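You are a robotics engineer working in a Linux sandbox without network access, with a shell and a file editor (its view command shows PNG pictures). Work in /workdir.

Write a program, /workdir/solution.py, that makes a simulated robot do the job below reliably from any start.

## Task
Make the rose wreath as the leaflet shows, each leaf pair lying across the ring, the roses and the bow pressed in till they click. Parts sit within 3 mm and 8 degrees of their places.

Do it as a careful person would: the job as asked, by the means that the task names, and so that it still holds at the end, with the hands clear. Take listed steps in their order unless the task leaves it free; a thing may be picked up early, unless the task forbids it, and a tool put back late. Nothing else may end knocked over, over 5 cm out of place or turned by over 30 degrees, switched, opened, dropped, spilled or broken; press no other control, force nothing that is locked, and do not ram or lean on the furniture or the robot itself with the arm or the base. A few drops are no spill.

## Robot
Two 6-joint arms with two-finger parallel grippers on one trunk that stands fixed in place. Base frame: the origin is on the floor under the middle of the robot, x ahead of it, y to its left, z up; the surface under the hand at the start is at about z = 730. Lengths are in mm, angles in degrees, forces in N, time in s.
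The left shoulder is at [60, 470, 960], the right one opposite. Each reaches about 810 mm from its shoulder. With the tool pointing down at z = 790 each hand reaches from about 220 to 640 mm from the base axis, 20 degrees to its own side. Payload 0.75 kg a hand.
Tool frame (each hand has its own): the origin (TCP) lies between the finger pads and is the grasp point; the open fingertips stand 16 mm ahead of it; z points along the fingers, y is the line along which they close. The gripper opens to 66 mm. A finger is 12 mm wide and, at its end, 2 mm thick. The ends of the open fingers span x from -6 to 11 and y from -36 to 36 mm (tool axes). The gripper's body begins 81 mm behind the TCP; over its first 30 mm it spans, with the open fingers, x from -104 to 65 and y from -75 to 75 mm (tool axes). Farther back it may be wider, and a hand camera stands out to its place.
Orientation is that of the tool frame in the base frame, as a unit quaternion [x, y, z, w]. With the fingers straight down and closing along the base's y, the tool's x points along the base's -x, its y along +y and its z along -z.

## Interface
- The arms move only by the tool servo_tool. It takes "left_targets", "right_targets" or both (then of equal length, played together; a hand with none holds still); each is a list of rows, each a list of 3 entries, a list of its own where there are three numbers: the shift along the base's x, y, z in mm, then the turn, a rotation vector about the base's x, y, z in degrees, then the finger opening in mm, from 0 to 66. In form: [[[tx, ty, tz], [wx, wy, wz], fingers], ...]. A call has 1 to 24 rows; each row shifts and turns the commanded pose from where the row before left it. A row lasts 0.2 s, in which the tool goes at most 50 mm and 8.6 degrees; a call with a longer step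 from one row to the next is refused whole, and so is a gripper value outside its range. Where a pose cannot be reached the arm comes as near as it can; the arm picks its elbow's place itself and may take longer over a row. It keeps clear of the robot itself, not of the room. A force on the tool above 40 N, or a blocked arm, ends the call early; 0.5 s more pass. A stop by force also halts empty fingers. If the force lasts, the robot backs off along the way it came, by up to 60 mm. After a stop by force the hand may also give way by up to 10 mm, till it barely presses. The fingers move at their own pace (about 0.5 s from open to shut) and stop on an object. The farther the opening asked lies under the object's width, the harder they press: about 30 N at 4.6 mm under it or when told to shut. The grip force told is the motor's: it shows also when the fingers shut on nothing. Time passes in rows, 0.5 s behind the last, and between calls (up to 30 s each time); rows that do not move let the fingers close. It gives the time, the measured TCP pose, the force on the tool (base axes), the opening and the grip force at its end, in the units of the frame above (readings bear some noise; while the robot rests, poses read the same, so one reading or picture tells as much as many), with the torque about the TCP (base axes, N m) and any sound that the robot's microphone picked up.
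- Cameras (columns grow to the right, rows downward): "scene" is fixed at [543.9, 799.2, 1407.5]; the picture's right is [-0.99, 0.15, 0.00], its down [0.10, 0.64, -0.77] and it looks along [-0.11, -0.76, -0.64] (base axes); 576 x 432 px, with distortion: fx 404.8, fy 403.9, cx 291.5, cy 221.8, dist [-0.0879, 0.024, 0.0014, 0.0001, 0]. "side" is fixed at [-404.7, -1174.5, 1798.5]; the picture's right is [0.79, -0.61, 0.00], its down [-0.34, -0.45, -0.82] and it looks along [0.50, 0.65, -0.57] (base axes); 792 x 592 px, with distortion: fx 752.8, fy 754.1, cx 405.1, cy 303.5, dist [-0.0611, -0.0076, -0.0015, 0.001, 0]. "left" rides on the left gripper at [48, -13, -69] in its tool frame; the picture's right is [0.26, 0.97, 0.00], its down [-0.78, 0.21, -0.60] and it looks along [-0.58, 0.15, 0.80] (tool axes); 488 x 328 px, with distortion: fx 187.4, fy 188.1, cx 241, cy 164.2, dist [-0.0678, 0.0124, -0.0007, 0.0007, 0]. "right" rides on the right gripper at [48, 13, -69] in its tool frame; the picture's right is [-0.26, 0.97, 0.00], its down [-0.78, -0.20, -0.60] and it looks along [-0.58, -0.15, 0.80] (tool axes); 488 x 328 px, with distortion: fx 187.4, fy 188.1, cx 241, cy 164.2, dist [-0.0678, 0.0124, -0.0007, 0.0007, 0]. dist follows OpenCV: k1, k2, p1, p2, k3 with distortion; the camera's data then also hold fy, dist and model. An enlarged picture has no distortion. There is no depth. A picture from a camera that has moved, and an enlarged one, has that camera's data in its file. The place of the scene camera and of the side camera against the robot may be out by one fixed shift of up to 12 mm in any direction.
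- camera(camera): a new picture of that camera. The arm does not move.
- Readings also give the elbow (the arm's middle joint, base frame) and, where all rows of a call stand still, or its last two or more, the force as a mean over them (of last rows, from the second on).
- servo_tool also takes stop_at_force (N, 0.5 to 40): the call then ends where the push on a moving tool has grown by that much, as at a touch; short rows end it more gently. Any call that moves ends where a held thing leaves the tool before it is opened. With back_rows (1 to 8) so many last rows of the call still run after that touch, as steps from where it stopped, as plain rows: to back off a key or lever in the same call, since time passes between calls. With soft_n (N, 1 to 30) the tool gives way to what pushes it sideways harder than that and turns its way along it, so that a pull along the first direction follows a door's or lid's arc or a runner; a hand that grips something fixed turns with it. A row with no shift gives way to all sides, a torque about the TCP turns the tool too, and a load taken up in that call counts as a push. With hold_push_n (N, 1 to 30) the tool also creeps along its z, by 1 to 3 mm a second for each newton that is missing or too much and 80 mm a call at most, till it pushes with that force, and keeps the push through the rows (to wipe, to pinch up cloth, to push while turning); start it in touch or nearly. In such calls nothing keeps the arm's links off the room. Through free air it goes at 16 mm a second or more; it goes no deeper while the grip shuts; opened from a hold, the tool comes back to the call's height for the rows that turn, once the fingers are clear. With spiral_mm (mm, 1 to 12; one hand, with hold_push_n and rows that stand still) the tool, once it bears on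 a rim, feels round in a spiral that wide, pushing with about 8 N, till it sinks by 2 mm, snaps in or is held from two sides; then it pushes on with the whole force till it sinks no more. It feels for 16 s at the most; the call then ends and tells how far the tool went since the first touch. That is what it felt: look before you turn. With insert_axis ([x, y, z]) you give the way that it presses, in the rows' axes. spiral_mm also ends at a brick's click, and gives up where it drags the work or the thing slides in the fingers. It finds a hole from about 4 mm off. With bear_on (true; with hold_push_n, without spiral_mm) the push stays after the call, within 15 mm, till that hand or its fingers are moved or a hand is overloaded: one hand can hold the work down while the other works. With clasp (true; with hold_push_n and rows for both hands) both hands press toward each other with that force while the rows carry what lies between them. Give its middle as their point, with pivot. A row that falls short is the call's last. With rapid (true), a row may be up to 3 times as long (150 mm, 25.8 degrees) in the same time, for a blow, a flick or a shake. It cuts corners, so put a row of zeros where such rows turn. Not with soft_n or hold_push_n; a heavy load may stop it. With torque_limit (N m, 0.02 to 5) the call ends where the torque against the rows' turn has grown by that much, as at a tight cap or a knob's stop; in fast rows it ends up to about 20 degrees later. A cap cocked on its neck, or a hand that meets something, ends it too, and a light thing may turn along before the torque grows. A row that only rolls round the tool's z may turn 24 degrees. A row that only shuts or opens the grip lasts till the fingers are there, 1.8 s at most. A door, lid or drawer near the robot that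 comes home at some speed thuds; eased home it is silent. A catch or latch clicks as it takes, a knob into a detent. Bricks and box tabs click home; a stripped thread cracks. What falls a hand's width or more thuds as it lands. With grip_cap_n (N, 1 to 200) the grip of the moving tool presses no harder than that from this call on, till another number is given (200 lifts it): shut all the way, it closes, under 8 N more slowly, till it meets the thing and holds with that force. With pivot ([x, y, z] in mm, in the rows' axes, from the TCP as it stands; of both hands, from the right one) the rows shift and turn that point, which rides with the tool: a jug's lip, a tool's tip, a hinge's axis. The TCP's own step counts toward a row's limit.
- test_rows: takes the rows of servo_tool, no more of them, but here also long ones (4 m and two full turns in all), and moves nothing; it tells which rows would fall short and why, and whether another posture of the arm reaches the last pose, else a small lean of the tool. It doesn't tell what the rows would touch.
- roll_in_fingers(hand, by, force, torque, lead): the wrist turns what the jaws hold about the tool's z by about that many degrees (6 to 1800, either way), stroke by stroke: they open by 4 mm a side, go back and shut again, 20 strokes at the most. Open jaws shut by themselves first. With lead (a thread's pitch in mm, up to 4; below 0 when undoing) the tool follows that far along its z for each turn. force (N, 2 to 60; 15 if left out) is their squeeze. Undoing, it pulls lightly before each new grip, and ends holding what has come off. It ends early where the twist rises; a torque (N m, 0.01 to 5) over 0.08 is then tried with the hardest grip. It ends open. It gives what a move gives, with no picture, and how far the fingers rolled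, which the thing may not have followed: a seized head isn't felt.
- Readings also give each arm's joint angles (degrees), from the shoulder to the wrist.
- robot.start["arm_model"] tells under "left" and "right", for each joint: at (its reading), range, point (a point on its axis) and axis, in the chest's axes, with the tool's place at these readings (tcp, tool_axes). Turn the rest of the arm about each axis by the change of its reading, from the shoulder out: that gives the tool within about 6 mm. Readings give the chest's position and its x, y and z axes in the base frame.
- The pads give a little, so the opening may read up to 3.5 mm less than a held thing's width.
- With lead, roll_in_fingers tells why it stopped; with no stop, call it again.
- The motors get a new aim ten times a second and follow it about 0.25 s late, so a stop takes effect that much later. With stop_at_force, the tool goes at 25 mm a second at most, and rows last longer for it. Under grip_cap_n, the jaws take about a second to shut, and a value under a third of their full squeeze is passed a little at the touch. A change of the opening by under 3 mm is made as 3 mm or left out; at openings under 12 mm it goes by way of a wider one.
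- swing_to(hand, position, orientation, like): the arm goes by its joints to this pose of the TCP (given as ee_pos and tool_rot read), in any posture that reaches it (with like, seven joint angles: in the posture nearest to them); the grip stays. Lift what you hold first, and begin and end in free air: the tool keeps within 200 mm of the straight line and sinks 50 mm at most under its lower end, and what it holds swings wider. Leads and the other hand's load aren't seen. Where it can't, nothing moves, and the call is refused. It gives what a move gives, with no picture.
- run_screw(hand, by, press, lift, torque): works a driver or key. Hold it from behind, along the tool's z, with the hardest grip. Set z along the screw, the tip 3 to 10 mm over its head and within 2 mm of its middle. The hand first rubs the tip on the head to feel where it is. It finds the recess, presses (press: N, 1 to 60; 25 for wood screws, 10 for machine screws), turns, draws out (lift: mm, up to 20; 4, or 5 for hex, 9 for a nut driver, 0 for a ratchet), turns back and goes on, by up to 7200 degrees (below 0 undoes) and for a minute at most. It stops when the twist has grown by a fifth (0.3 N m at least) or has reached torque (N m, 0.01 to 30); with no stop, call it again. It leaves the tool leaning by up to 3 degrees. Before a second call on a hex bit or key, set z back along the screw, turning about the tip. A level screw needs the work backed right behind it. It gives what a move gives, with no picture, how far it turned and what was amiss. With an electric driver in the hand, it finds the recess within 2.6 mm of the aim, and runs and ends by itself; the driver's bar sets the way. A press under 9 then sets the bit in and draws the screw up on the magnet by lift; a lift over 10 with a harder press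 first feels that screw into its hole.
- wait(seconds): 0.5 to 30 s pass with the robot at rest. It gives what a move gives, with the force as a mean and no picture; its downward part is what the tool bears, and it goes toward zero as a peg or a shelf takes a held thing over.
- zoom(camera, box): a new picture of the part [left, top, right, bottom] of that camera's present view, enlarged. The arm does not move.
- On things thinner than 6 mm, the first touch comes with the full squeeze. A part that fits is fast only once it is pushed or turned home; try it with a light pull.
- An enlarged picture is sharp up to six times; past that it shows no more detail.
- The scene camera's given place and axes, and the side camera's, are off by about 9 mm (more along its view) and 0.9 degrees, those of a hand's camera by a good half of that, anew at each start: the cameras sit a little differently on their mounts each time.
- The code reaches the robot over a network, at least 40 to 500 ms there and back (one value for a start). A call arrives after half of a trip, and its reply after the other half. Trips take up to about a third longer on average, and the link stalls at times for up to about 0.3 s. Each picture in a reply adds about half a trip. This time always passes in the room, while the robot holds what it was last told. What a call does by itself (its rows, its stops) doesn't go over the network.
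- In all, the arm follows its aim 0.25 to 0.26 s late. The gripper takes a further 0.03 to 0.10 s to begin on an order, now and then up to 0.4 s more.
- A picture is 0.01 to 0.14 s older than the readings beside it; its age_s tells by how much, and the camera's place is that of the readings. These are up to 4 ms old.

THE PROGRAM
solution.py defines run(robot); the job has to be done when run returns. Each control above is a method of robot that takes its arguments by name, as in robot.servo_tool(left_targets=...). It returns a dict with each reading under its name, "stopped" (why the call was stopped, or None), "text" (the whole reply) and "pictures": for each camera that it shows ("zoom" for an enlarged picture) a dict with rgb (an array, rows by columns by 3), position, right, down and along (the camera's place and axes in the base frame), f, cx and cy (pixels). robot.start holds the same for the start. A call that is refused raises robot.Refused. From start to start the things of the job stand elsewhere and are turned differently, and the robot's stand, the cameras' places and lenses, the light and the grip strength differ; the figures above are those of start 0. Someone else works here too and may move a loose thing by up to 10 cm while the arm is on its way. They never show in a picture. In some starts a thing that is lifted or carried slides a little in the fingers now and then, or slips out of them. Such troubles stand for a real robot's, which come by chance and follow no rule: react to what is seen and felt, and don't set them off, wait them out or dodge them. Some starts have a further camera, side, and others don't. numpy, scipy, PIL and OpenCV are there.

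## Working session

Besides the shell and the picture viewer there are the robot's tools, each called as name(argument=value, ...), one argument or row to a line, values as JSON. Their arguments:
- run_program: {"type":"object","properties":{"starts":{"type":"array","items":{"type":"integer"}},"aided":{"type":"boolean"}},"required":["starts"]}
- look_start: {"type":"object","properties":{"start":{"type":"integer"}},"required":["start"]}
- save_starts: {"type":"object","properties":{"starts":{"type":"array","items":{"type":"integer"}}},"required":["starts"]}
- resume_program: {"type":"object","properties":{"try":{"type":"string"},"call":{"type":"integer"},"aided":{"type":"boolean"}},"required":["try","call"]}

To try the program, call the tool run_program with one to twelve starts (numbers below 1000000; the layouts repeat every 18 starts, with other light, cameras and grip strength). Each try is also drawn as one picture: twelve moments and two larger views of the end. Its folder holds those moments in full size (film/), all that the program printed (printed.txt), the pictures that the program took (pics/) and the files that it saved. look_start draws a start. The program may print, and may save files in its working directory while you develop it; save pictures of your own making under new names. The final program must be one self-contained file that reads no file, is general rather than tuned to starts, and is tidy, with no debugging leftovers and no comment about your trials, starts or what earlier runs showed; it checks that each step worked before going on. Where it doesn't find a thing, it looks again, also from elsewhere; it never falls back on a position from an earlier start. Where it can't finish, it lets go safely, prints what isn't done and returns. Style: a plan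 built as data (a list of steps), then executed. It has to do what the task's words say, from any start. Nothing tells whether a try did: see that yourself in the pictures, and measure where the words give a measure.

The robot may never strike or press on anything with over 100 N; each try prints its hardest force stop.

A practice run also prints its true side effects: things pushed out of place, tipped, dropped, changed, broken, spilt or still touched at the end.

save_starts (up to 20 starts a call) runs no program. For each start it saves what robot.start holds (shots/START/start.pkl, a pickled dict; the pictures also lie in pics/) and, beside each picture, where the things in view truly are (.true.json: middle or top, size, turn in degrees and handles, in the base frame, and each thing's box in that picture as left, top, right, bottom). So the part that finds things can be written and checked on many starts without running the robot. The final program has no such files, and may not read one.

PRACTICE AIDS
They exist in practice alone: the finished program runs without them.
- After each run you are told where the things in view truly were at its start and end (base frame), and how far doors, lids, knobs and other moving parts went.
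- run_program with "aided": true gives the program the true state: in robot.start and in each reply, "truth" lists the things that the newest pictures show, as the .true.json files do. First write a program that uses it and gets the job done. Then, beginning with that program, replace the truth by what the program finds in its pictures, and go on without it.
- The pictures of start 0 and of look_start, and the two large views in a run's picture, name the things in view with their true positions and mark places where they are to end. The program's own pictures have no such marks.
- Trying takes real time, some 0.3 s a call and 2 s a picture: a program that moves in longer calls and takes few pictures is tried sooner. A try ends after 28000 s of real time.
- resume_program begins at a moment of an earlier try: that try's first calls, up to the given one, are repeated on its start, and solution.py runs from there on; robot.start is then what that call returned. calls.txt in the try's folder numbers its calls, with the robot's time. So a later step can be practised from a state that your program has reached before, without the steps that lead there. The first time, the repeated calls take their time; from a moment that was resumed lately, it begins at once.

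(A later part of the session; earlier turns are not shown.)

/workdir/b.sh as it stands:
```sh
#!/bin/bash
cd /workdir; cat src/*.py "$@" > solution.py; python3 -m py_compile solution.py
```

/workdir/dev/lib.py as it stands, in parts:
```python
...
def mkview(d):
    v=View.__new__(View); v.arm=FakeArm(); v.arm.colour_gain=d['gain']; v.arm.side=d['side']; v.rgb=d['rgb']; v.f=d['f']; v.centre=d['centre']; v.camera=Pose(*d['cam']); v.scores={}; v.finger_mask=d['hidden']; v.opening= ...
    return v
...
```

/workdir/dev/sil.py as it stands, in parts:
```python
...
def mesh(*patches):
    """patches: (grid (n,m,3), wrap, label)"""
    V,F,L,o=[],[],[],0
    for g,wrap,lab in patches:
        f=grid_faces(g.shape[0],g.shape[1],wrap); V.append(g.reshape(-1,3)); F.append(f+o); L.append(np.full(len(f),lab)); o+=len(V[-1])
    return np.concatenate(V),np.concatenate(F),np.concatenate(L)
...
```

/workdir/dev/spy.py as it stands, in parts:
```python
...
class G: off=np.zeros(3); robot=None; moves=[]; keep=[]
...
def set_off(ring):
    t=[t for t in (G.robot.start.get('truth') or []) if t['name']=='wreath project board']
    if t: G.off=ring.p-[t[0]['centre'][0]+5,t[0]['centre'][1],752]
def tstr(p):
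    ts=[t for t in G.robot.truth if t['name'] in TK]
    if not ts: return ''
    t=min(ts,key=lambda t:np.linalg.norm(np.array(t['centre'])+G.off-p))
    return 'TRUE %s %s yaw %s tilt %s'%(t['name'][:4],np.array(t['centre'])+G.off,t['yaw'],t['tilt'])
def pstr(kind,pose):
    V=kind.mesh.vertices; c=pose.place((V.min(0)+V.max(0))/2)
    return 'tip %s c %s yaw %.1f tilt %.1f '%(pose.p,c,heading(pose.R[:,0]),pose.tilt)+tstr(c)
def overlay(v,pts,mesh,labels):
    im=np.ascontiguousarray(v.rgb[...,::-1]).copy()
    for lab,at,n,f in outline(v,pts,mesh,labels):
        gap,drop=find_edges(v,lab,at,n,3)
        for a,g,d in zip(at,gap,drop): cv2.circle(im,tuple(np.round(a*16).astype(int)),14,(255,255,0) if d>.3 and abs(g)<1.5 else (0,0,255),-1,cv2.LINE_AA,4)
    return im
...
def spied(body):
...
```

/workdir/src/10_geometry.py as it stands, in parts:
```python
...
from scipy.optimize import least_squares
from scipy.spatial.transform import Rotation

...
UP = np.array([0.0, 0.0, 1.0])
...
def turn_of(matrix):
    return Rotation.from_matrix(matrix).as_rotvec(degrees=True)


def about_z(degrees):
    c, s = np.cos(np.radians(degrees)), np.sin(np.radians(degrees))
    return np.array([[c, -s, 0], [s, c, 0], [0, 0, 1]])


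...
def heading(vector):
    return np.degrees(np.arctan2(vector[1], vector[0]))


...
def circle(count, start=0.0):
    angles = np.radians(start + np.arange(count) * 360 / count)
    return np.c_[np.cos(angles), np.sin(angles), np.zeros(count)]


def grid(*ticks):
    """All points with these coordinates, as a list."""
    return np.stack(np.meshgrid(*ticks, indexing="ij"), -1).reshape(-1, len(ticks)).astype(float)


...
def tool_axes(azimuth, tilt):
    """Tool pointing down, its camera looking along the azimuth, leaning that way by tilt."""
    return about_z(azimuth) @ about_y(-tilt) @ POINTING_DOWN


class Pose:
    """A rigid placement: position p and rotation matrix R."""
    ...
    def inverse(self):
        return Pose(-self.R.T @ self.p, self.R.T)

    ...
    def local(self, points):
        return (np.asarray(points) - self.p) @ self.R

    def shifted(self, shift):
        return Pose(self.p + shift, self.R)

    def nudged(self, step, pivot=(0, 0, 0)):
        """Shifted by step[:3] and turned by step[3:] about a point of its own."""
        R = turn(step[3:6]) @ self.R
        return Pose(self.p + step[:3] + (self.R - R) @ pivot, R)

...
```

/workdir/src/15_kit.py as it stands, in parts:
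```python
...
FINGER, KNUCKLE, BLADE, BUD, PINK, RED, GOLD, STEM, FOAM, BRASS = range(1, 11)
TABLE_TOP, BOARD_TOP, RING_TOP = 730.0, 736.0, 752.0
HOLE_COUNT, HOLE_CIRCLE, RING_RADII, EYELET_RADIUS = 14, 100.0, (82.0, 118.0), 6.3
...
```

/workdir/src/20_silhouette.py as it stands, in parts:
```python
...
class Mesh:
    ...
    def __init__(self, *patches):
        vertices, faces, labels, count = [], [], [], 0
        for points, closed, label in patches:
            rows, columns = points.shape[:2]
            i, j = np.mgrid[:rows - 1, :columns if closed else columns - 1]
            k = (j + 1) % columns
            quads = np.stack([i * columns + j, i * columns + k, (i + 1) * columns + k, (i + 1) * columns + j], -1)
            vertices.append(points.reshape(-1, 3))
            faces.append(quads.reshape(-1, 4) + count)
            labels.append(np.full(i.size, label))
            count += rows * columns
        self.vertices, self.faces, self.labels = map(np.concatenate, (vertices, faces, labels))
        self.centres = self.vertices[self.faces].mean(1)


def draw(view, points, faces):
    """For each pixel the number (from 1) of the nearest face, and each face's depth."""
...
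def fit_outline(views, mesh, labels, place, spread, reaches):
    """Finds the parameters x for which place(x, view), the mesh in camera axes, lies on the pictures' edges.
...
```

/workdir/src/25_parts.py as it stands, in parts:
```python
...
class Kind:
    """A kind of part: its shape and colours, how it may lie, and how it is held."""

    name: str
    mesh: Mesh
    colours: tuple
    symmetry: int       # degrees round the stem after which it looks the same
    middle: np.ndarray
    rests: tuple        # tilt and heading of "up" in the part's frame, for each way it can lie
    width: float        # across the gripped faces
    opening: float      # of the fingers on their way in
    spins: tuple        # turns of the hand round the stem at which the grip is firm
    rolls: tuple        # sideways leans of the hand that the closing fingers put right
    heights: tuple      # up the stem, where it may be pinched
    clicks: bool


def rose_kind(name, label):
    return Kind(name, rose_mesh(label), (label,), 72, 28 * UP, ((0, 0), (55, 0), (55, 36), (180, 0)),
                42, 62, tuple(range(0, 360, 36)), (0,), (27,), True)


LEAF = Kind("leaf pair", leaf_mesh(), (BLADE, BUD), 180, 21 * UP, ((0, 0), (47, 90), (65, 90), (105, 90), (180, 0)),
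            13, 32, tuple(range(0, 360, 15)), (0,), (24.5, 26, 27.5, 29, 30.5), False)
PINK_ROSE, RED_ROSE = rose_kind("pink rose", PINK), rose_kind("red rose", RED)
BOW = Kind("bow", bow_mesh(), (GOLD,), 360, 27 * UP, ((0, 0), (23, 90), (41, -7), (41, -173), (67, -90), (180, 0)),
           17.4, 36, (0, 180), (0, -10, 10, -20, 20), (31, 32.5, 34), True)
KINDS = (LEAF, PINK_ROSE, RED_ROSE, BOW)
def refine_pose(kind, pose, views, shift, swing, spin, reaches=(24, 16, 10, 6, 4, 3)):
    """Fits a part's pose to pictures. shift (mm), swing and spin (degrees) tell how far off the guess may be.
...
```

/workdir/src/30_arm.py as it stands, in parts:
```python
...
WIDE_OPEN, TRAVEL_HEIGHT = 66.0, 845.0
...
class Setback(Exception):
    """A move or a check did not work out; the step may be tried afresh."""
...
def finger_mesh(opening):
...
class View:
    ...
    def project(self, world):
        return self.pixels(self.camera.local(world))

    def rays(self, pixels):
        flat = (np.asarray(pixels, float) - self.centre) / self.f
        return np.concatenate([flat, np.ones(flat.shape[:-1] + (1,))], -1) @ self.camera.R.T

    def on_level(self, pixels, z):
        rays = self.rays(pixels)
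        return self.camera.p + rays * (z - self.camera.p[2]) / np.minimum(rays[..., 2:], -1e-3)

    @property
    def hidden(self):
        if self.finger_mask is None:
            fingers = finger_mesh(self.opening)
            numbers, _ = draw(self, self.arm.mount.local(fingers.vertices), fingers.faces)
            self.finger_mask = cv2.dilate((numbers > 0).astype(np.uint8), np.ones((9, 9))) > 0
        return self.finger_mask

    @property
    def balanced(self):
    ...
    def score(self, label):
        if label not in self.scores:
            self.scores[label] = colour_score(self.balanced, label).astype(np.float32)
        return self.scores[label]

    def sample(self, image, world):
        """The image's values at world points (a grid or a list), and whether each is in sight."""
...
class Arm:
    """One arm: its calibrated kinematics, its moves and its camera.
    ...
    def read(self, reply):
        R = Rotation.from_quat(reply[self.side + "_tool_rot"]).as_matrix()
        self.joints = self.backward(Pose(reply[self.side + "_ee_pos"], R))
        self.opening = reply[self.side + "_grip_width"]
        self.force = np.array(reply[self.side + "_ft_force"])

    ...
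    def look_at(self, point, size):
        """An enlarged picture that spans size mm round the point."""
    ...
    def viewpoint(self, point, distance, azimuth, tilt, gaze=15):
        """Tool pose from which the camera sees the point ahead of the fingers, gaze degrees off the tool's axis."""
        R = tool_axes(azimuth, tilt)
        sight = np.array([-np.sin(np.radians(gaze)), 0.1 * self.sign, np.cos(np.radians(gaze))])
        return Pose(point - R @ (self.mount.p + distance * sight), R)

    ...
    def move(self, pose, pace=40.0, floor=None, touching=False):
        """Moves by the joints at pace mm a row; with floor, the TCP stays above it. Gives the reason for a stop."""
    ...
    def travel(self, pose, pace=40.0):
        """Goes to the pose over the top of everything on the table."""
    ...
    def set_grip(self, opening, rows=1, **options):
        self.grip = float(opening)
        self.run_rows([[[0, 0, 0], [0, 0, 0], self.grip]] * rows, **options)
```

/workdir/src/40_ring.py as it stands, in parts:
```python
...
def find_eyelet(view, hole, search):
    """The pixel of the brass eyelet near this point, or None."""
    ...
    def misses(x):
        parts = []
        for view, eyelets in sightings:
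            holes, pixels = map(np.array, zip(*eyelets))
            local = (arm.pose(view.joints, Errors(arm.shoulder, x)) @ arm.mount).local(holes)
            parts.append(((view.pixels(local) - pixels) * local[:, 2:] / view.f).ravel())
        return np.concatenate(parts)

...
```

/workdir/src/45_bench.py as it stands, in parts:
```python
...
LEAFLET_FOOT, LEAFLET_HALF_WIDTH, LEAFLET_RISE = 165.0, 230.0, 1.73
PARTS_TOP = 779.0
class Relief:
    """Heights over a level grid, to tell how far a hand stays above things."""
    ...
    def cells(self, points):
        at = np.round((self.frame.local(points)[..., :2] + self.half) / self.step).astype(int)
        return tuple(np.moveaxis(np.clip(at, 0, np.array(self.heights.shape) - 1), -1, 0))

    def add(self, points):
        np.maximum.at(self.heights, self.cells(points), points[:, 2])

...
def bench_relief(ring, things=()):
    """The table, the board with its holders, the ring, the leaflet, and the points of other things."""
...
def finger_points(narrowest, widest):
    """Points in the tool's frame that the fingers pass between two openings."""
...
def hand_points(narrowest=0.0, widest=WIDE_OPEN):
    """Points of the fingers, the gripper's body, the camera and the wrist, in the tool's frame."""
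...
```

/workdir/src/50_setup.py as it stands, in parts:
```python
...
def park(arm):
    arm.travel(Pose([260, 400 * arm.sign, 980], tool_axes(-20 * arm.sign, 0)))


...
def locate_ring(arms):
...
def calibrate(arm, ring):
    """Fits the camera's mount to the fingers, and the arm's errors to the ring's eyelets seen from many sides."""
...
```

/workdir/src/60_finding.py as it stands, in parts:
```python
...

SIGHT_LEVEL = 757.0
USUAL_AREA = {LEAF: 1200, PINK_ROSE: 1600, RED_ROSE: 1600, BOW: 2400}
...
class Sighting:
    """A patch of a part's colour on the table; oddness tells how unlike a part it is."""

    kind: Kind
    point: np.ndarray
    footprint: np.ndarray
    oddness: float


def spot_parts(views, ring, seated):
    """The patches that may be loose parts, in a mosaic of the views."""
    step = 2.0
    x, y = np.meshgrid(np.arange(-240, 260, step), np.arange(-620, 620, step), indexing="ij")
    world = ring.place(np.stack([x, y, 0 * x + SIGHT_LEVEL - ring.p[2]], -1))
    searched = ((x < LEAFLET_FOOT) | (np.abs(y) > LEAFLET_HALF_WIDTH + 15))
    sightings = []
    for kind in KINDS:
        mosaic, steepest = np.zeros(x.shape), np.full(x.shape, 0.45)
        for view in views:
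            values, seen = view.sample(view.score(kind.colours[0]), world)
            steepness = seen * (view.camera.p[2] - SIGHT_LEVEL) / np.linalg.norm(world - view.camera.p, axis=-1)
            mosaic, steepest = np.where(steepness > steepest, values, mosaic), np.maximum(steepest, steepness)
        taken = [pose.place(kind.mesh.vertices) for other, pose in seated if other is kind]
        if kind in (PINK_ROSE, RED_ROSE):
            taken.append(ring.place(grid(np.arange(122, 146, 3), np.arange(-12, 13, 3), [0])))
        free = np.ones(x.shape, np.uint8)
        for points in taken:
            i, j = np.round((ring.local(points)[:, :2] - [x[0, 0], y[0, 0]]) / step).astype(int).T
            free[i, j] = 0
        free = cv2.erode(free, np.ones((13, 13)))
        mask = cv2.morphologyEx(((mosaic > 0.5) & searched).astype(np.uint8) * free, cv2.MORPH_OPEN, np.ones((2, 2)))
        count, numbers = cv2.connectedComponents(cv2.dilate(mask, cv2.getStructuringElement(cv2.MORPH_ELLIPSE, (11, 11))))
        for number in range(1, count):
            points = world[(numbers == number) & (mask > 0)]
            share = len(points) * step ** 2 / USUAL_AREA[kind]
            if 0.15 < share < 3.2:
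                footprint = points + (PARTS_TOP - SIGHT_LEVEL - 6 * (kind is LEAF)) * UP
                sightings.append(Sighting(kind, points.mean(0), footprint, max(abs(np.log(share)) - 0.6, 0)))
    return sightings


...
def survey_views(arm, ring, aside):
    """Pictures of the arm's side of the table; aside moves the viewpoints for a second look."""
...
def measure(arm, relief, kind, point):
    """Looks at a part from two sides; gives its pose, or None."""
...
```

View /workdir/tmp/m.png

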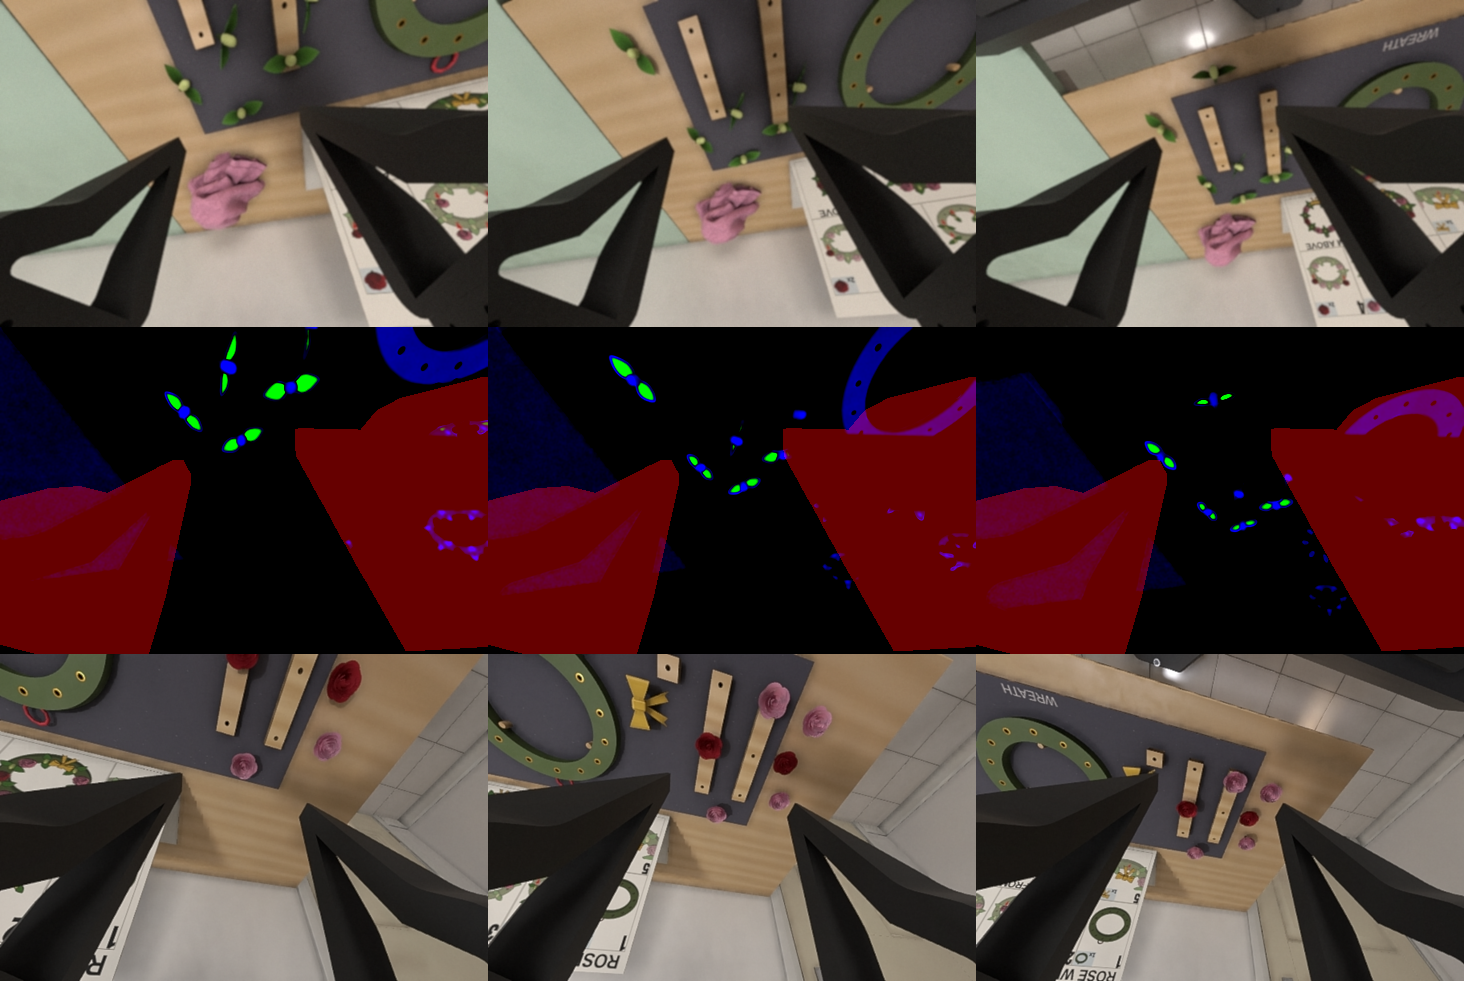

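```bash
cd /workdir; python3 - <<'E'
p='src/60_finding.py'; s=open(p).read()
s=s.replace("np.arange(-620, 620, step)","np.arange(-590, 590, step)")
s=s.replace('''    searched = ((x < LEAFLET_FOOT) | (np.abs(y) > LEAFLET_HALF_WIDTH + 15))
''','''    searched = (x < LEAFLET_FOOT) | (np.abs(y) > LEAFLET_HALF_WIDTH + 15)
    off_ring = np.abs(np.hypot(x, y) - HOLE_CIRCLE) > 34
''')
s=s.replace('''            values, seen = view.sample(view.score(kind.colours[0]), world)
''','''            values, seen = view.sample(view.score(kind.colours[0]), world)
            if BUD in kind.colours:
                values = np.maximum(values, off_ring * view.sample(view.score(BUD), world)[0])
''')
s=s.replace("if 0.15 < share < 3.2:","if 0.12 < share < 3.5:")
s=s.replace('''    kind: Kind
    point: np.ndarray
    footprint: np.ndarray
    oddness: float
''','''    kind: Kind
    footprint: np.ndarray

    @property
    def point(self):
        return np.r_[self.footprint.mean(0)[:2], SIGHT_LEVEL]

    @property
    def share(self):
        return len(self.footprint) * MOSAIC_STEP ** 2 / USUAL_AREA[self.kind]
''')
s=s.replace('''"""A patch of a part's colour on the table; oddness tells how unlike a part it is."""''','''"""A patch of a part's colour on the table: its points, at the height of the part's top."""''')
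a=s.index("            points = world[(numbers"); b=s.index("    return sightings")
s=s[:a]+'''            top = PARTS_TOP - 6 * (kind is LEAF)
            sightings.append(Sighting(kind, world[(numbers == number) & (mask > 0)] + (top - SIGHT_LEVEL) * UP))
    return [sighting for sighting in sightings if 0.12 < sighting.share < 3.5]
'''+s[b+len("    return sightings\n"):]
s=s.replace("SIGHT_LEVEL = 757.0","SIGHT_LEVEL, MOSAIC_STEP = 757.0, 2.0").replace("    step = 2.0\n","    step = MOSAIC_STEP\n")
open(p,'w').write(s)

p='src/25_parts.py'; s=open(p).read()
s=s.replace("    clicks: bool\n","    turns: tuple        # of its x from the ring's radius, at which it is to sit\n    clicks: bool\n")
s=s.replace("42, 62, tuple(range(0, 360, 36)), (0,), (27,), True)","44, 62, tuple(range(0, 360, 36)), (0,), (27,), tuple(range(0, 360, 20)), True)")
s=s.replace("(24.5, 26, 27.5, 29, 30.5), False)","(24.5, 26, 27.5, 29, 30.5), (0, 180), False)")
s=s.replace("(31, 32.5, 34), True)","(31, 32, 33, 34), (90,), True)")
open(p,'w').write(s)
p='src/20_silhouette.py'; s=open(p).read()
s=s.replace('''        self.centres = self.vertices[self.faces].mean(1)
''','''        u, v = grid(*[np.linspace(0, 1, 4)] * 2).T
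        blend = np.c_[(1 - u) * (1 - v), u * (1 - v), u * v, (1 - u) * v]
        self.surface = (blend @ self.vertices[self.faces]).reshape(-1, 3)
''')
open(p,'w').write(s)
p='src/10_geometry.py'; s=open(p).read()
s=s.replace("from scipy.spatial.transform","from scipy.spatial import cKDTree\nfrom scipy.spatial.transform")
s=s.replace('''    @property
    def axis(self):''','''    def backed(self, distance):
        return self.shifted(-distance * self.axis)

    @property
    def axis(self):''')
open(p,'w').write(s)
E
cat > src/70_planning.py <<'E'
# ---------------------------------------------------------------- choosing grasps, places and lookouts

PINCH = np.array([2.0, 0.0, 11.0])
PITCHES = (-35, -29, -22, -14, -6, 2, 10, 17, 24, 30, 35, 40, 44)
STEM_LENGTH, RELEASE_PLAY = 13.0, 9.0


@dataclass(eq=False)
class Place:
    """Where a part is to go: its pose there, and the hole's number if it is one."""

    pose: Pose
    hole: int = None
    cost: float = 0.0


@dataclass(eq=False)
class Route:
    """An arm, its grasp (the tool in the part's frame), the grasp once the fingers have closed, and the place."""

    cost: float
    arm: Arm
    grasp: Pose
    closed: Pose
    place: Place


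@lru_cache(maxsize=None)
def grasps(kind):
    """Cost, grasp and closed grasp for each way to pinch a part without the fingers meeting the rest of it."""
    shape = Relief(Pose(), (60, 60), 1.0, 0.0)
    shape.add(kind.mesh.surface)
    fingers = finger_points(kind.width + 4, kind.opening)
    options = []
    for spin, pitch in grid(kind.spins, PITCHES):
        R = tool_axes(spin, pitch)
        height = next((h for h in kind.heights if shape.gap((fingers - PINCH) @ R.T + h * UP) > 1.8), None)
        if height is None:
            continue
        closed = Pose(height * UP - R @ PINCH, R)
        for roll in kind.rolls:
            cost = (height - kind.heights[0]) / 8 + (roll / 12) ** 2
            options.append((cost, closed.nudged(np.r_[0, 0, 0, roll * circle(1, spin)[0]], PINCH), closed))
    return options


def strain(arm, relief, tool, opening):
    """How hard it is for the arm to work at this pose: 0 is easy, infinity impossible."""
    margin = arm.margin(tool)
    if margin > 2:
        margin = min(margin, arm.margin(tool.backed(45)) + 2, arm.margin(tool.shifted(60 * UP)) + 2)
    if margin <= 2:
        return np.inf
    gap = relief.gap(tool.place(hand_points(0.0, opening)))
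    if gap < 2:
        return np.inf
    lean = np.degrees(np.arccos(np.clip(-tool.axis[2], -1, 1)))
    return (max(16 - margin, 0) / 10) ** 2 + (max(8 - gap, 0) / 6) ** 2 + (lean / 35) ** 2


def best_place(arm, relief, kind, grasp, places):
    """The cost and the place to which the arm can best bring a part that it holds so."""
    costs = [place.cost + strain(arm, relief, (place.pose @ grasp).shifted(3 * UP), kind.width + RELEASE_PLAY)
             for place in places]
    return min(zip(costs, places), key=lambda pair: pair[0], default=(np.inf, None))


def best_route(arms, relief, kind, pose, places, limit):
    """The easiest way to take the part at this pose to one of the places, if there is one under the cost limit."""
    picks = [(cost + strain(arm, relief, pose @ grasp, kind.opening), arm, grasp, closed)
             for arm in arms if np.linalg.norm(pose.p - arm.shoulder) < 800 for cost, grasp, closed in grasps(kind)]
    best = None
    for cost, arm, grasp, closed in sorted(picks, key=lambda pick: pick[0]):
        if cost >= limit:
            break
        more, place = best_place(arm, relief, kind, closed, places)
        if cost + more < limit:
            best, limit = Route(cost + more, arm, grasp, closed, place), cost + more
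    return best


def hole_mouth(ring, hole):
    return ring.place(HOLE_CIRCLE * circle(HOLE_COUNT)[hole])


def seats(ring, kind, hole):
    foot = hole_mouth(ring, hole) - STEM_LENGTH * UP
    return [Place(Pose(foot, ring.R @ about_z(hole * 360 / HOLE_COUNT + spin)), hole) for spin in kind.turns]


def standing_places(arms, relief, ring):
    """Upright places on the free spot of the board that both arms reach best."""
    spots = ring.place(grid(np.arange(-135, 136, 15), np.arange(-200, 201, 10), [BOARD_TOP - RING_TOP]))
    room = cv2.distanceTransform((relief.heights <= BOARD_TOP).astype(np.uint8), cv2.DIST_L2, 3) * relief.step
    far = np.max([np.linalg.norm((spots - arm.shoulder)[:, :2], axis=1) for arm in arms], axis=0)
    spot = spots[np.argmin(far + 6 * np.maximum(52 - room[relief.cells(spots)], 0))]
    return [Place(Pose(spot, about_z(yaw))) for yaw in range(0, 360, 20)]


def lookout(observer, relief, tool, part, point, things):
    """A pose from which the observer sees the point under a part that the other hand, at this tool pose, holds.

    part and things are points that may be in the way.
    """
    hand = tool.place(hand_points())
    others, blockers = cKDTree(hand), np.vstack([hand, part, *things]) - point
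    best = (np.inf, None)
    for swing, elevation, distance in grid(np.arange(-60, 61, 15), (30, 24, 36), (330, 380, 440, 520)):
        azimuth = observer.azimuth(point) + swing
        pose = observer.viewpoint(point, distance, azimuth, 60 - elevation, gaze=30)
        sight = (pose @ observer.mount).p - point
        sight /= np.linalg.norm(sight)
        cost = distance / 200 + abs(elevation - 30) / 20 + (swing / 80) ** 2 + 0.6 * abs(sight @ tool.R[:, 0])
        if cost >= best[0] or observer.margin(pose) < 5:
            continue
        own = pose.place(hand_points())
        along = blockers @ sight
        clear = np.linalg.norm(blockers - along[:, None] * sight, axis=1)[along > 8].min()
        cost += max(9 - clear, 0) / 2
        if cost < best[0] and relief.gap(own) > 30 and others.query(own[::3])[0].min() > 60:
            best = (cost, pose)
    if best[1] is None:
        raise Setback(f"the {observer.side} hand has no place from which to watch")
    return best[1]


E
cat > src/80_handling.py <<'E'
# ---------------------------------------------------------------- taking, setting and pressing a part

GRIP_FORCE = 22.0
FINGERTIP = np.array([2.5, 0.0, 16.0])


def settle(arm, tool, tolerance, pace=8.0, tries=5):
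    """Moves till the fingertips are within the tolerance of where this tool pose has them."""
    for _ in range(tries):
        if arm.move(tool, pace):
            raise Setback(f"the {arm.side} hand was stopped on its way")
        miss = np.linalg.norm(arm.pose().place(FINGERTIP) - tool.place(FINGERTIP))
        if miss < tolerance:
            return
    if miss > tolerance + 2.5:
        raise Setback(f"the {arm.side} hand stays {miss:.0f} mm off its aim")


class Hold:
    """A part in the fingers: its pose in the tool's frame, and how much the foam is squashed.

    offset leads from where the holding arm reckons the part to where the other arm's camera sees it.
    """

    def __init__(self, arm, kind, held):
        self.arm, self.kind, self.held, self.offset = arm, kind, held, np.zeros(3)
        self.squash = min((arm.opening + 1.5) / kind.width, 1)

    @property
    def pose(self):
        return (self.arm.pose() @ self.held).shifted(self.offset)

    def tool_for(self, pose):
        return pose.shifted(-self.offset) @ self.held.inverse()

    def shape(self, held, squash):
        points, middle = held.place(self.kind.mesh.vertices), held.place(self.kind.middle)
        points[:, 1] = middle[1] + (points[:, 1] - middle[1]) * squash
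        return points

    def fit(self, own, side, guess, slack):
        tool, middle = self.arm.pose(), self.kind.middle

        def place(x, view):
            points = self.shape(guess.nudged(x, middle), self.squash + x[6] / 20)
            if view is own:
                return self.arm.mount.local(points)
            return view.camera.local(tool.place(points) + self.offset + x[7:])

        spread = np.r_[slack * np.array([2, 1, 2, 3, 6, 3]), 2, [] if side is None else [2.5, 2.5, 2.5]]
        x, found = fit_outline([own] if side is None else [own, side], self.kind.mesh, self.kind.colours + (STEM,),
                               place, spread, (24, 16, 10, 6, 4, 3))
        return found, guess.nudged(x, middle), self.squash + x[6] / 20, self.offset + (0 if side is None else x[7:])

    def sight(self, side=None, guesses=()):
        """Measures the part afresh in the hand's own camera, and in a view from the side if there is one."""
        own = self.arm.look_at((self.arm.pose() @ self.held).place(self.kind.middle), 100)
        if side is not None:
            side.hide_fingers(self.arm.pose().shifted(self.offset), self.arm.opening)
        fits = [self.fit(own, side, guess, 1.0) for guess in (self.held, *guesses)]
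        if max(fit[0] for fit in fits) < 0.6:
            slips = ([0, 0, 6, 0, 0, 0], [6, 0, 0, 0, 0, 0], [-6, 0, 0, 0, 0, 0], [0, 0, 0, 0, 22, 0], [0, 0, 0, 0, -22, 0])
            fits += [self.fit(own, side, self.held.nudged(np.array(slip), self.kind.middle), 2.0) for slip in slips]
        found, held, squash, offset = max(fits, key=lambda fit: fit[0])
        if found < 0.35 or self.arm.opening < 0.25 * self.kind.width:
            raise Setback(f"the {self.kind.name} is not in the fingers")
        self.held, self.squash, self.offset = held, squash, offset

    def bring(self, goal, height, pace=4.0, touching=False):
        """Moves the stem's tip to this height over the goal; the hand only turns if the part is clearly askew."""
        goal, here = goal.shifted(height * UP), self.pose
        if touching or np.linalg.norm(turn_of(goal.R @ here.R.T)) < 2:
            goal = Pose(goal.p, here.R)
        stopped = self.arm.move(self.tool_for(goal), pace, touching=touching)
        if stopped:
            raise Setback(f"the {self.kind.name} could not be brought to its place: {stopped}")

    def release(self):
        self.arm.set_grip(self.kind.width + RELEASE_PLAY, rows=3)
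        self.arm.move(self.arm.pose().backed(32), pace=6)


def pick(route, kind, pose):
    """Takes the part at this pose and lifts it."""
    arm = route.arm
    arm.grip = kind.opening
    arm.travel((pose @ route.grasp).backed(55))
    settle(arm, (pose @ route.grasp).backed(24), 3.0)
    view = arm.look_at(pose.place(kind.middle), 115)
    pose, found = refine_pose(kind, pose, [view], 3, 1.5, 3)
    if found < 0.45:
        raise Setback(f"the {kind.name} is no longer where it was seen")
    settle(arm, (pose @ route.grasp).backed(7), 2.0, pace=5)
    settle(arm, pose @ route.grasp, 1.5, pace=4)
    arm.set_grip(0, rows=8, grip_cap_n=GRIP_FORCE)
    hold = Hold(arm, kind, arm.pose().inverse() @ pose)
    arm.move(arm.pose().shifted(22 * UP), pace=5)
    arm.move(arm.pose().shifted(35 * UP), pace=12)
    hold.sight(guesses=[route.closed.inverse()])
    return hold


def feed_stem(hold, observer, seat):
    """Feeds the stem into the hole in light pecks, each aimed by the observer's camera. Gives the hole's mouth."""
    goal = seat.shifted(STEM_LENGTH * UP)
    hold.bring(goal, 11, pace=8)
    for peck in range(10):
        side = observer.look_at(goal.p + 12 * UP, 85)
        eyelet = find_eyelet(side, goal.p, 5 if peck else 12)
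        if eyelet is not None:
            goal = Pose(side.on_level(eyelet, RING_TOP), goal.R)
        elif peck == 0:
            raise Setback("the hole is not where it was")
        hold.sight(side)
        if np.linalg.norm((hold.pose.p - goal.p)[:2]) > 2 or np.linalg.norm(turn_of(goal.R @ hold.pose.R.T)) > 3:
            hold.bring(goal, 6)
        for depth in (4, 8):
            hold.bring(goal, -depth, pace=2.5, touching=True)
            side = observer.look_at(goal.p + 12 * UP, 85)
            hold.sight(side)
            if hold.pose.p[2] - (RING_TOP - depth) > 2.8:
                break
        else:
            return goal.p
        hold.offset = hold.offset + side.on_level(side.project(hold.pose.p), RING_TOP - 0.3) - hold.pose.p
        hold.bring(goal, 7)
    raise Setback(f"the stem of the {hold.kind.name} does not find the hole")


def stand(hold, observer, pose):
    """Stands the part on its stem on the board."""
    hold.bring(pose, 10, pace=8)
    for height in (5, 4):
        hold.sight(observer.look_at(pose.p + 16 * UP, 90))
        hold.bring(pose, height)
    hold.bring(pose, -2, pace=2, touching=True)
    hold.release()


def press(arm, kind, pose):
    """Presses on the part's top with the fingertips till it clicks. Tells whether it did."""
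    top = pose.place(kind.mesh.vertices[:, 2].max() * UP)
    R, heard = arm.pose().R, arm.clicks
    edge = FINGERTIP + [np.clip(-25 * R[2, 0], -4.8, 4.8), 0, 0]
    tool = Pose(top - R @ edge, R)
    arm.grip = 8.0
    settle(arm, tool.shifted(7 * UP), 2.0, pace=4)
    for depth in (11, 17, 23, 29):
        if arm.move(tool.shifted(-depth * UP), pace=3, touching=True) or arm.clicks > heard:
            break
    arm.move(tool.shifted(4 * UP), pace=4, touching=True)
    arm.grip = kind.opening
    arm.move(tool.shifted(28 * UP), pace=8)
    return arm.clicks > heard


E
cat > src/90_job.py <<'E'
# ---------------------------------------------------------------- the job

DIRECT_LIMIT, ANY_LIMIT = 4.0, 12.0


class Workshop:
    """What is known of the table, and the steps of the job."""

    def __init__(self, robot):
        self.arms = [Arm(robot, "right"), Arm(robot, "left")]
        self.ring, self.sightings, self.misses, self.surveys = None, [], [], 0
        self.seated = {}

    def other(self, arm):
        return self.arms[1 - self.arms.index(arm)]

    def things(self):
        return ([sighting.footprint for sighting in self.sightings]
                + [pose.place(kind.mesh.vertices) for kind, pose in self.seated.values()])

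    def relief(self):
        return bench_relief(self.ring, self.things())

    def clear_hands(self):
        for arm in self.arms[::-1]:
            park(arm)

    def find_ring(self):
        self.ring = locate_ring(self.arms)

    def calibrate_arm(self, index):
        calibrate(self.arms[index], self.ring)

    def survey(self):
        views = []
        for arm in self.arms:
            arm.grip = WIDE_OPEN
            views += survey_views(arm, self.ring, (0, -110, 60, -220)[self.surveys % 4])
            park(arm)
        self.surveys += 1
        self.sightings = spot_parts(views, self.ring, self.seated.values())

    def forget(self, kind, pose):
        """Takes a part that has been measured out of the sightings."""
        shape = cKDTree(pose.place(kind.mesh.vertices)[:, :2])
        for sighting in self.sightings:
            if sighting.kind is kind:
                sighting.footprint = sighting.footprint[shape.query(sighting.footprint[:, :2])[0] > 13]
        self.sightings = [sighting for sighting in self.sightings if sighting.share > 0.12]

    def find_part(self, kind):
        """The pose of a loose part of this kind."""
        def doubt(sighting):
            missed = sum(np.linalg.norm(point - sighting.point) < 25 for point in self.misses)
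            return 2 * missed + max(abs(np.log(sighting.share)) - 0.7, 0) + np.linalg.norm(sighting.point - self.ring.p) / 300

        if not any(sighting.kind is kind and doubt(sighting) < 3 for sighting in self.sightings):
            self.survey()
        sighting = min((sighting for sighting in self.sightings if sighting.kind is kind), key=doubt, default=None)
        if sighting is None:
            raise Setback(f"no loose {kind.name} is to be seen")
        arm = min(self.arms, key=lambda arm: np.linalg.norm(arm.shoulder - sighting.point))
        pose = measure(arm, self.relief(), kind, sighting.point)
        if pose is None:
            self.misses.append(sighting.point)
            raise Setback(f"there is no {kind.name} where one was seen")
        self.forget(kind, pose)
        return pose

    def choose_route(self, kind, pose, holes):
        """Straight to the farthest hole that can be had, else to a spot from where either arm can take it."""
        relief = self.relief()
        nearer = min(self.arms, key=lambda arm: np.linalg.norm(arm.shoulder - pose.p))
        holes = sorted(holes, key=lambda hole: -np.linalg.norm(hole_mouth(self.ring, hole) - nearer.shoulder))
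        for hole in holes:
            route = best_route(self.arms, relief, kind, pose, seats(self.ring, kind, hole), DIRECT_LIMIT)
            if route:
                return route
        route = best_route(self.arms, relief, kind, pose, standing_places(self.arms, relief, self.ring), ANY_LIMIT)
        if route is None:
            raise Setback(f"neither hand can take the {kind.name} as it lies")
        return route

    def carry(self, hold, place):
        """Brings the part over the place, and the other hand to where it can watch."""
        arm, observer = hold.arm, self.other(hold.arm)
        mouth = place.pose.shifted(STEM_LENGTH * UP * (place.hole is not None))
        arm.travel(hold.tool_for(mouth.shifted(max(PARTS_TOP + 8 - mouth.p[2], 0) * UP)), pace=25)
        hold.sight()
        part = mouth.place(hold.kind.mesh.vertices[hold.kind.mesh.vertices[:, 2] > STEM_LENGTH])
        observer.grip = WIDE_OPEN
        observer.travel(lookout(observer, self.relief(), hold.tool_for(mouth), part, mouth.p + 2 * UP, self.things()))

    def set_part(self, kind, holes):
        """Takes a loose part of this kind and seats it in one of the holes that is still free."""
        holes = [hole for hole in holes if hole not in self.seated]
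        pose = self.find_part(kind)
        for _ in range(4):
            route = self.choose_route(kind, pose, holes)
            arm, observer = route.arm, self.other(route.arm)
            park(observer)
            hold = pick(route, kind, pose)
            self.carry(hold, route.place)
            if route.place.hole is not None:
                return self.seat(hold, route.place)
            stand(hold, observer, route.place.pose)
            park(arm)
            pose = measure(observer, self.relief(), kind, route.place.pose.place(kind.middle))
            if pose is None:
                raise Setback(f"the {kind.name} did not stay where it was stood")
        raise Setback(f"the {kind.name} does not come to lie so that it can be set")

    def seat(self, hold, place):
        arm, kind, observer = hold.arm, hold.kind, self.other(hold.arm)
        heard = arm.clicks
        mouth = feed_stem(hold, observer, place.pose)
        hold.bring(Pose(mouth, place.pose.R), -10.5, pace=2.5, touching=True)
        pose = Pose(mouth - hold.offset - STEM_LENGTH * UP, about_z(heading(hold.pose.R[:, 0])))
        hold.release()
        pose, found = refine_pose(kind, pose, [arm.look_at(pose.place(kind.middle), 115)], (3, 3, 1.5), 2, 6)
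        if kind.clicks and arm.clicks == heard:
            press(arm, kind, pose)
        self.seated[place.hole] = kind, Pose(place.pose.p, about_z(heading(pose.R[:, 0])))
        park(observer)


LEAFLET = ((LEAF, (0, 2, 4, 6, 8, 10, 12)), (PINK_ROSE, (1, 5, 9, 13)), (RED_ROSE, (3, 11)), (BOW, (7,)))


def build_plan():
    plan = [("clear the view", Workshop.clear_hands, ()), ("find the ring", Workshop.find_ring, ()),
            ("calibrate the right arm", Workshop.calibrate_arm, (0,)), ("calibrate the left arm", Workshop.calibrate_arm, (1,))]
    for kind, holes in LEAFLET:
        plan += [(f"set {kind.name} {n + 1} of {len(holes)}", Workshop.set_part, (kind, holes)) for n in range(len(holes))]
    return plan + [("take the hands clear", Workshop.clear_hands, ())]


def run(robot):
    shop = Workshop(robot)
    for name, action, arguments in build_plan():
        print(name)
        action(shop, *arguments)
E
python3 - <<'E'
p='/workdir/src/30_arm.py'; s=open(p).read()
a=s.index('    @property\n    def hidden'); b=s.index('    @property\n    def balanced')
s=s[:a]+'''    def finger_pixels(self, tool, opening):
        fingers = finger_mesh(opening)
        numbers, _ = draw(self, self.camera.local(tool.place(fingers.vertices)), fingers.faces)
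        return cv2.dilate((numbers > 0).astype(np.uint8), np.ones((9, 9))) > 0

    @property
    def hidden(self):
        if self.finger_mask is None:
            self.finger_mask = self.finger_pixels(self.camera @ self.arm.mount.inverse(), self.opening)
        return self.finger_mask

    def hide_fingers(self, tool, opening):
        """Leaves out what the other hand's fingers cover."""
        self.finger_mask = self.hidden | self.finger_pixels(tool, opening)

'''+s[b:]
open(p,'w').write(s)
p='/workdir/src/50_setup.py'; s=open(p).read()
s=s.replace('''    arm.travel(Pose([260, 400 * arm.sign, 980], tool_axes(-20 * arm.sign, 0)))
''','''    rest = Pose([260, 400 * arm.sign, 980], tool_axes(-20 * arm.sign, 0))
    if np.linalg.norm(arm.pose().p - rest.p) > 60:
        arm.travel(rest)
''')
open(p,'w').write(s)
E
cat > dev/trace.py <<'E'
def wrapf(owner,name,after=None,before=None):
    f=getattr(owner,name) if not isinstance(owner,dict) else owner[name]
    def g(*a,**k):
        if before: before(*a,**k)
        r=f(*a,**k)
        if after: after(r,*a,**k)
        return r
    if isinstance(owner,dict): owner[name]=g
    else: setattr(owner,name,g)
GL=globals(); PICS=True
def P(*a): print('  #%d'%G.robot.n,*a)
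def save(tag,ims):
    if PICS: cv2.imwrite('o%03d_%s.jpg'%(G.robot.n,tag),np.hstack(ims),[cv2.IMWRITE_JPEG_QUALITY,90])
wrapf(Workshop,'find_ring',lambda r,s:(set_off(s.ring),P('ring',s.ring.p,'off',G.off)))
wrapf(Workshop,'survey',lambda r,s:P('survey',[(t.kind.name[:4],t.point[:2].round().tolist(),round(t.share,2)) for t in s.sightings]))
def _rec(r,kind,point,views):
    P('recognise %.2f'%r[1],pstr(kind,r[0]) if r[0] else point)
    if r[1]<0.7: save('rec',[overlay(v,v.camera.local(r[0].place(kind.mesh.vertices)),kind.mesh,kind.colours+(STEM,)) if r[0] else v.rgb[...,::-1] for v in views])
wrapf(GL,'recognise',_rec)
def gstr(g):
    return 'spin %.0f pitch %.0f h %.1f'%(heading(g.R[:,1])-90,np.degrees(np.arcsin(-g.R[2,0])),g.place(PINCH)[2])
wrapf(Workshop,'choose_route',lambda r,s,kind,pose,holes:P('route %.2f'%r.cost,r.arm.side,'hole',r.place.hole,gstr(r.closed),'roll %.0f'%np.linalg.norm(turn_of(r.grasp.R@r.closed.R.T)),'picklean %.0f'%(180-(pose@r.grasp).tilt),'margins %.0f %.0f'%(r.arm.margin(pose@r.grasp),r.arm.margin(r.place.pose@r.closed)),r.place.pose.p))
def _ref(r,kind,pose,views,*a,**k):
    if len(views)==1:
        P('refine %.2f d'%r[1],r[0].place(kind.middle)-pose.place(kind.middle),pstr(kind,r[0])); v=views[0]
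        save('ref',[overlay(v,v.camera.local(r[0].place(kind.mesh.vertices)),kind.mesh,kind.colours+(STEM,))])
wrapf(GL,'refine_pose',_ref)
def _fit(r,s,own,side,guess,slack): G.fits=getattr(G,'fits',[])+[r[0]]; G.views=(own,side)
wrapf(Hold,'fit',_fit)
_sight=Hold.sight
def sight(s,side=None,guesses=()):
    G.fits=[]; old=s.held
    try: _sight(s,side,guesses)
    finally:
        own,side=G.views; pts=s.shape(s.held,s.squash); L=s.kind.colours+(STEM,); goal=getattr(G,'goal',None)
        P('sight f',' '.join('%.2f'%f for f in G.fits),'g',s.arm.opening,'sq %.2f'%s.squash,'dheld',s.held.p-old.p,turn_of(s.held.R@old.R.T),'off',s.offset,*(['rel',s.pose.p-goal.p,'rot',turn_of(s.pose.R@goal.R.T),'F',s.arm.force,tstr(s.pose.p+16*UP)[10:]] if side is not None else [pstr(s.kind,s.pose)]))
        ims=[overlay(own,s.arm.mount.local(pts),s.kind.mesh,L)]
        if side is not None:
            im=overlay(side,side.camera.local(s.arm.pose().place(pts)+s.offset),s.kind.mesh,L)
            for q in side.project(goal.p+6.3*circle(16)): cv2.circle(im,tuple(np.round(q*16).astype(int)),12,(255,0,255),-1,cv2.LINE_AA,4)
            ims.append(im)
        save('sight',ims)
Hold.sight=sight
def _br(s,goal,height,**k): G.goal=goal
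wrapf(Hold,'bring',lambda r,s,goal,height,**k:P('bring',height,'rel',s.pose.p-goal.p),_br)
def _eye(r,view,hole,search):
    if search in (5,12) and hasattr(G,'goal') and np.linalg.norm(hole-G.goal.p)<1e-6:
        if r is None: P('no eyelet'); save('noeye',[view.rgb[...,::-1]])
        else: G.goal=Pose(view.on_level(r,RING_TOP),G.goal.R); P('eyelet moved',G.goal.p-hole)
wrapf(GL,'find_eyelet',_eye)
def _s0(*a,**k): G.n0=G.robot.n
wrapf(GL,'settle',lambda r,arm,tool,tol,**k:P('settle',tol,'calls',G.robot.n-G.n0,arm.pose().place(FINGERTIP)-tool.place(FINGERTIP)),_s0)
wrapf(GL,'lookout',lambda r,ob,relief,tool,part,point,things:P('lookout',(r@ob.mount).p-point,'margin %.0f'%ob.margin(r)))
wrapf(GL,'press',lambda r,arm,kind,pose:P('PRESS',r))
def _mv(r,s,pose,pace=40,floor=None,touching=False):
    if r: P('move stopped',s.side,r[:100])
    if touching and s.grip==8: P('  press z %.1f aim %.1f'%(s.pose().p[2],pose.p[2]),'drift',(s.pose().p-pose.p)[:2],'F',s.force)
wrapf(Arm,'move',_mv)
run=spied(run)
E
./b.sh dev/spy.py dev/trace.py; cat > tmp/a.py <<'E'
import sys,time; sys.path.insert(0,'dev')
from lib import *
for n in (7,8,15):
    K=pickle.load(open(f'runs/023_start{n}/keep.pkl','rb')); _,ring,off,truth,vs=K[0]; vs=[mkview(d) for d in vs]
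    print([(t.kind.name[:4],t.point[:2].round().tolist(),round(t.share,2)) for t in spot_parts(vs,Pose(*ring),[])])
for k in KINDS: t=time.time(); print(k.name,len(grasps(k)),time.time()-t)
for k in (LEAF,BOW):
  for c,g,cl in grasps(k):
    sp=round(heading(cl.R[:,1])-90)%360
    if sp in (0,45,90) and c<1 and np.allclose(g.R,cl.R): print((sp,round(np.degrees(np.arcsin(-cl.R[2,0]))),round(cl.place(PINCH)[2],1).item()),end=' ')
  print()
E
python3 tmp/a.py
```

```text
[('leaf', [362.0, -379.0], 1.14), ('leaf', [394.0, -212.0], 0.54), ('leaf', [390.0, -295.0], 0.98), ('leaf', [467.0, -366.0], 1.13), ('leaf', [514.0, -179.0], 0.91), ('leaf', [557.0, -314.0], 1.03), ('leaf', [640.0, -214.0], 0.93), ('pink', [411.0, 466.0], 0.96), ('pink', [491.0, 425.0], 0.12), ('pink', [520.0, 498.0], 0.96), ('pink', [629.0, 406.0], 2.22), ('red ', [493.0, 323.0], 0.86), ('red ', [493.0, 406.0], 0.86), ('bow', [597.0, 225.0], 0.73)]
[('leaf', [271.0, -305.0], 0.27), ('leaf', [342.0, -433.0], 0.89), ('leaf', [479.0, -301.0], 0.45), ('leaf', [460.0, -187.0], 0.19), ('leaf', [516.0, -388.0], 0.69), ('leaf', [527.0, -222.0], 0.86), ('leaf', [584.0, -310.0], 0.84), ('pink', [356.0, 360.0], 1.22), ('pink', [365.0, 437.0], 0.95), ('pink', [516.0, 441.0], 0.95), ('pink', [583.0, 319.0], 1.25), ('red ', [439.0, 417.0], 0.84), ('red ', [443.0, 277.0], 0.84), ('bow', [411.0, 170.0], 0.7)]
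[('leaf', [303.0, -398.0], 0.84), ('leaf', [360.0, -509.0], 2.25), ('leaf', [402.0, -689.0], 0.53), ('leaf', [418.0, -361.0], 0.94), ('leaf', [486.0, -307.0], 0.86), ('leaf', [552.0, -452.0], 0.94), ('leaf', [586.0, -345.0], 0.92), ('pink', [377.0, 257.0], 1.15), ('pink', [495.0, 318.0], 0.97), ('pink', [552.0, 175.0], 1.18), ('pink', [591.0, 272.0], 1.18), ('red ', [464.0, 175.0], 0.92), ('red ', [620.0, 362.0], 0.85), ('bow', [335.0, 87.0], 0.57)]
leaf pair 312 0.08354663848876953
pink rose 130 0.020771026611328125
red rose 130 0.0198214054107666
bow 130 0.014716148376464844
(0, -35, 24.5) (0, -29, 24.5) (0, -22, 24.5) (0, -14, 24.5) (0, -6, 24.5) (0, 2, 24.5) (0, 10, 24.5) (0, 17, 24.5) (0, 24, 24.5) (0, 30, 24.5) (0, 35, 24.5) (0, 40, 24.5) (0, 44, 24.5) (45, -35, 29.0) (45, -29, 29.0) (45, -22, 29.0) (45, -14, 27.5) (45, -6, 27.5) (45, 2, 27.5) (45, 10, 29.0) (45, 17, 29.0) (45, 24, 30.5) (45, 30, 30.5) (45, 35, 29.0) (45, 40, 29.0) (45, 44, 29.0) (90, -35, 26.0) (90, -29, 27.5) (90, -22, 27.5) (90, -14, 26.0) (90, -6, 27.5) (90, 2, 27.5) (90, 10, 27.5) (90, 17, 29.0) (90, 24, 27.5) (90, 30, 29.0) (90, 35, 27.5) (90, 40, 27.5) (90, 44, 29.0) 
(0, -35, 34.0) (0, -29, 34.0) (0, -22, 33.0) (0, -14, 33.0) (0, -6, 32.0) (0, 2, 32.0) (0, 10, 33.0) (0, 17, 33.0) (0, 24, 34.0) (0, 30, 34.0) (0, 35, 34.0) (0, 40, 34.0) (0, 44, 34.0) 
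```

```bash
cd /workdir; sed -i 's/13, 32, tuple/13, 29, tuple/; s/(24.5, 26, 27.5, 29, 30.5)/(24.5, 25.5, 26.5, 27.5, 28.5, 29.5)/' src/25_parts.py; sed -i 's/> 1.8), None/> 1.2), None/; s/kind.heights\[0\]) \/ 8/kind.heights[0]) \/ 6/' src/70_planning.py; sed -i 's/np.arange(-590, 590, step)/np.arange(-570, 570, step)/' src/60_finding.py; ./b.sh dev/spy.py dev/trace.py
```

```text
(no output)
```

run_program(
  starts=[0],
  aided=true,
)

```text
start 0: the program ran to its end; ended at 319 s after 224 calls; force stops 0; side effects: none; picture: runs/024_start0/film.png
truly, at the start (base frame, mm): leaf pair middle [381.0, -189.0, 745.0], turned 33.0 degrees; leaf pair middle [593.0, -223.0, 752.0], turned 122.0 degrees; leaf pair middle [473.0, -225.0, 755.0], turned -90.0 degrees; leaf pair middle [535.0, -225.0, 755.0], turned -90.0 degrees; leaf pair middle [378.0, -376.0, 752.0], turned 96.0 degrees; leaf pair middle [496.0, -418.0, 746.0], turned -13.0 degrees; leaf pair middle [548.0, -360.0, 752.0], turned 12.0 degrees; ribbon bow middle [541.0, 198.0, 747.0], turned 152.0 degrees; pink rose middle [364.0, 355.0, 759.0], turned -90.0 degrees; red rose middle [578.0, 372.0, 756.0], turned -16.0 degrees; pink rose middle [499.0, 444.0, 750.0], turned -116.0 degrees; pink rose middle [364.0, 275.0, 759.0], turned -90.0 degrees; red rose middle [401.0, 448.0, 750.0], turned 36.0 degrees; pink rose middle [578.0, 276.0, 756.0], turned 130.0 degrees; wreath ring middle [483.0, 0.0, 744.0], turned -90.0 degrees; wreath project board middle [464.0, 0.0, 741.0], turned -90.0 degrees
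truly, at the end (base frame, mm): leaf pair middle [381.0, -189.0, 745.0], turned 33.0 degrees; leaf pair middle [532.0, -77.0, 755.0], turned 128.0 degrees; leaf pair middle [570.0, 1.0, 755.0], turned -178.0 degrees; leaf pair middle [448.0, 99.0, 755.0], turned -86.0 degrees; leaf pair middle [378.0, -376.0, 752.0], turned 96.0 degrees; leaf pair middle [496.0, -418.0, 746.0], turned -13.0 degrees; leaf pair middle [551.0, -378.0, 745.0], turned 7.0 degrees; ribbon bow middle [541.0, 198.0, 747.0], turned 152.0 degrees; pink rose middle [364.0, 355.0, 759.0], turned -90.0 degrees; red rose middle [578.0, 372.0, 756.0], turned -16.0 degrees; pink rose middle [499.0, 444.0, 750.0], turned -116.0 degrees; pink rose middle [364.0, 275.0, 759.0], turned -90.0 degrees; red rose middle [401.0, 448.0, 750.0], turned 36.0 degrees; pink rose middle [578.0, 276.0, 756.0], turned 130.0 degrees; pink t-shirt middle [776.0, -409.0, 762.0], its own corners (two of the hem, then the upper outer ends) [[855.0, -404.0, 731.0], [783.0, -413.0, 731.0], [727.0, -311.0, 731.0], [831.0, -486.0, 731.0]], the middle of its top edge [692.0, -387.0, 735.0], 21% lying open; wreath ring middle [483.0, 1.0, 744.0], turned -90.0 degrees
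```

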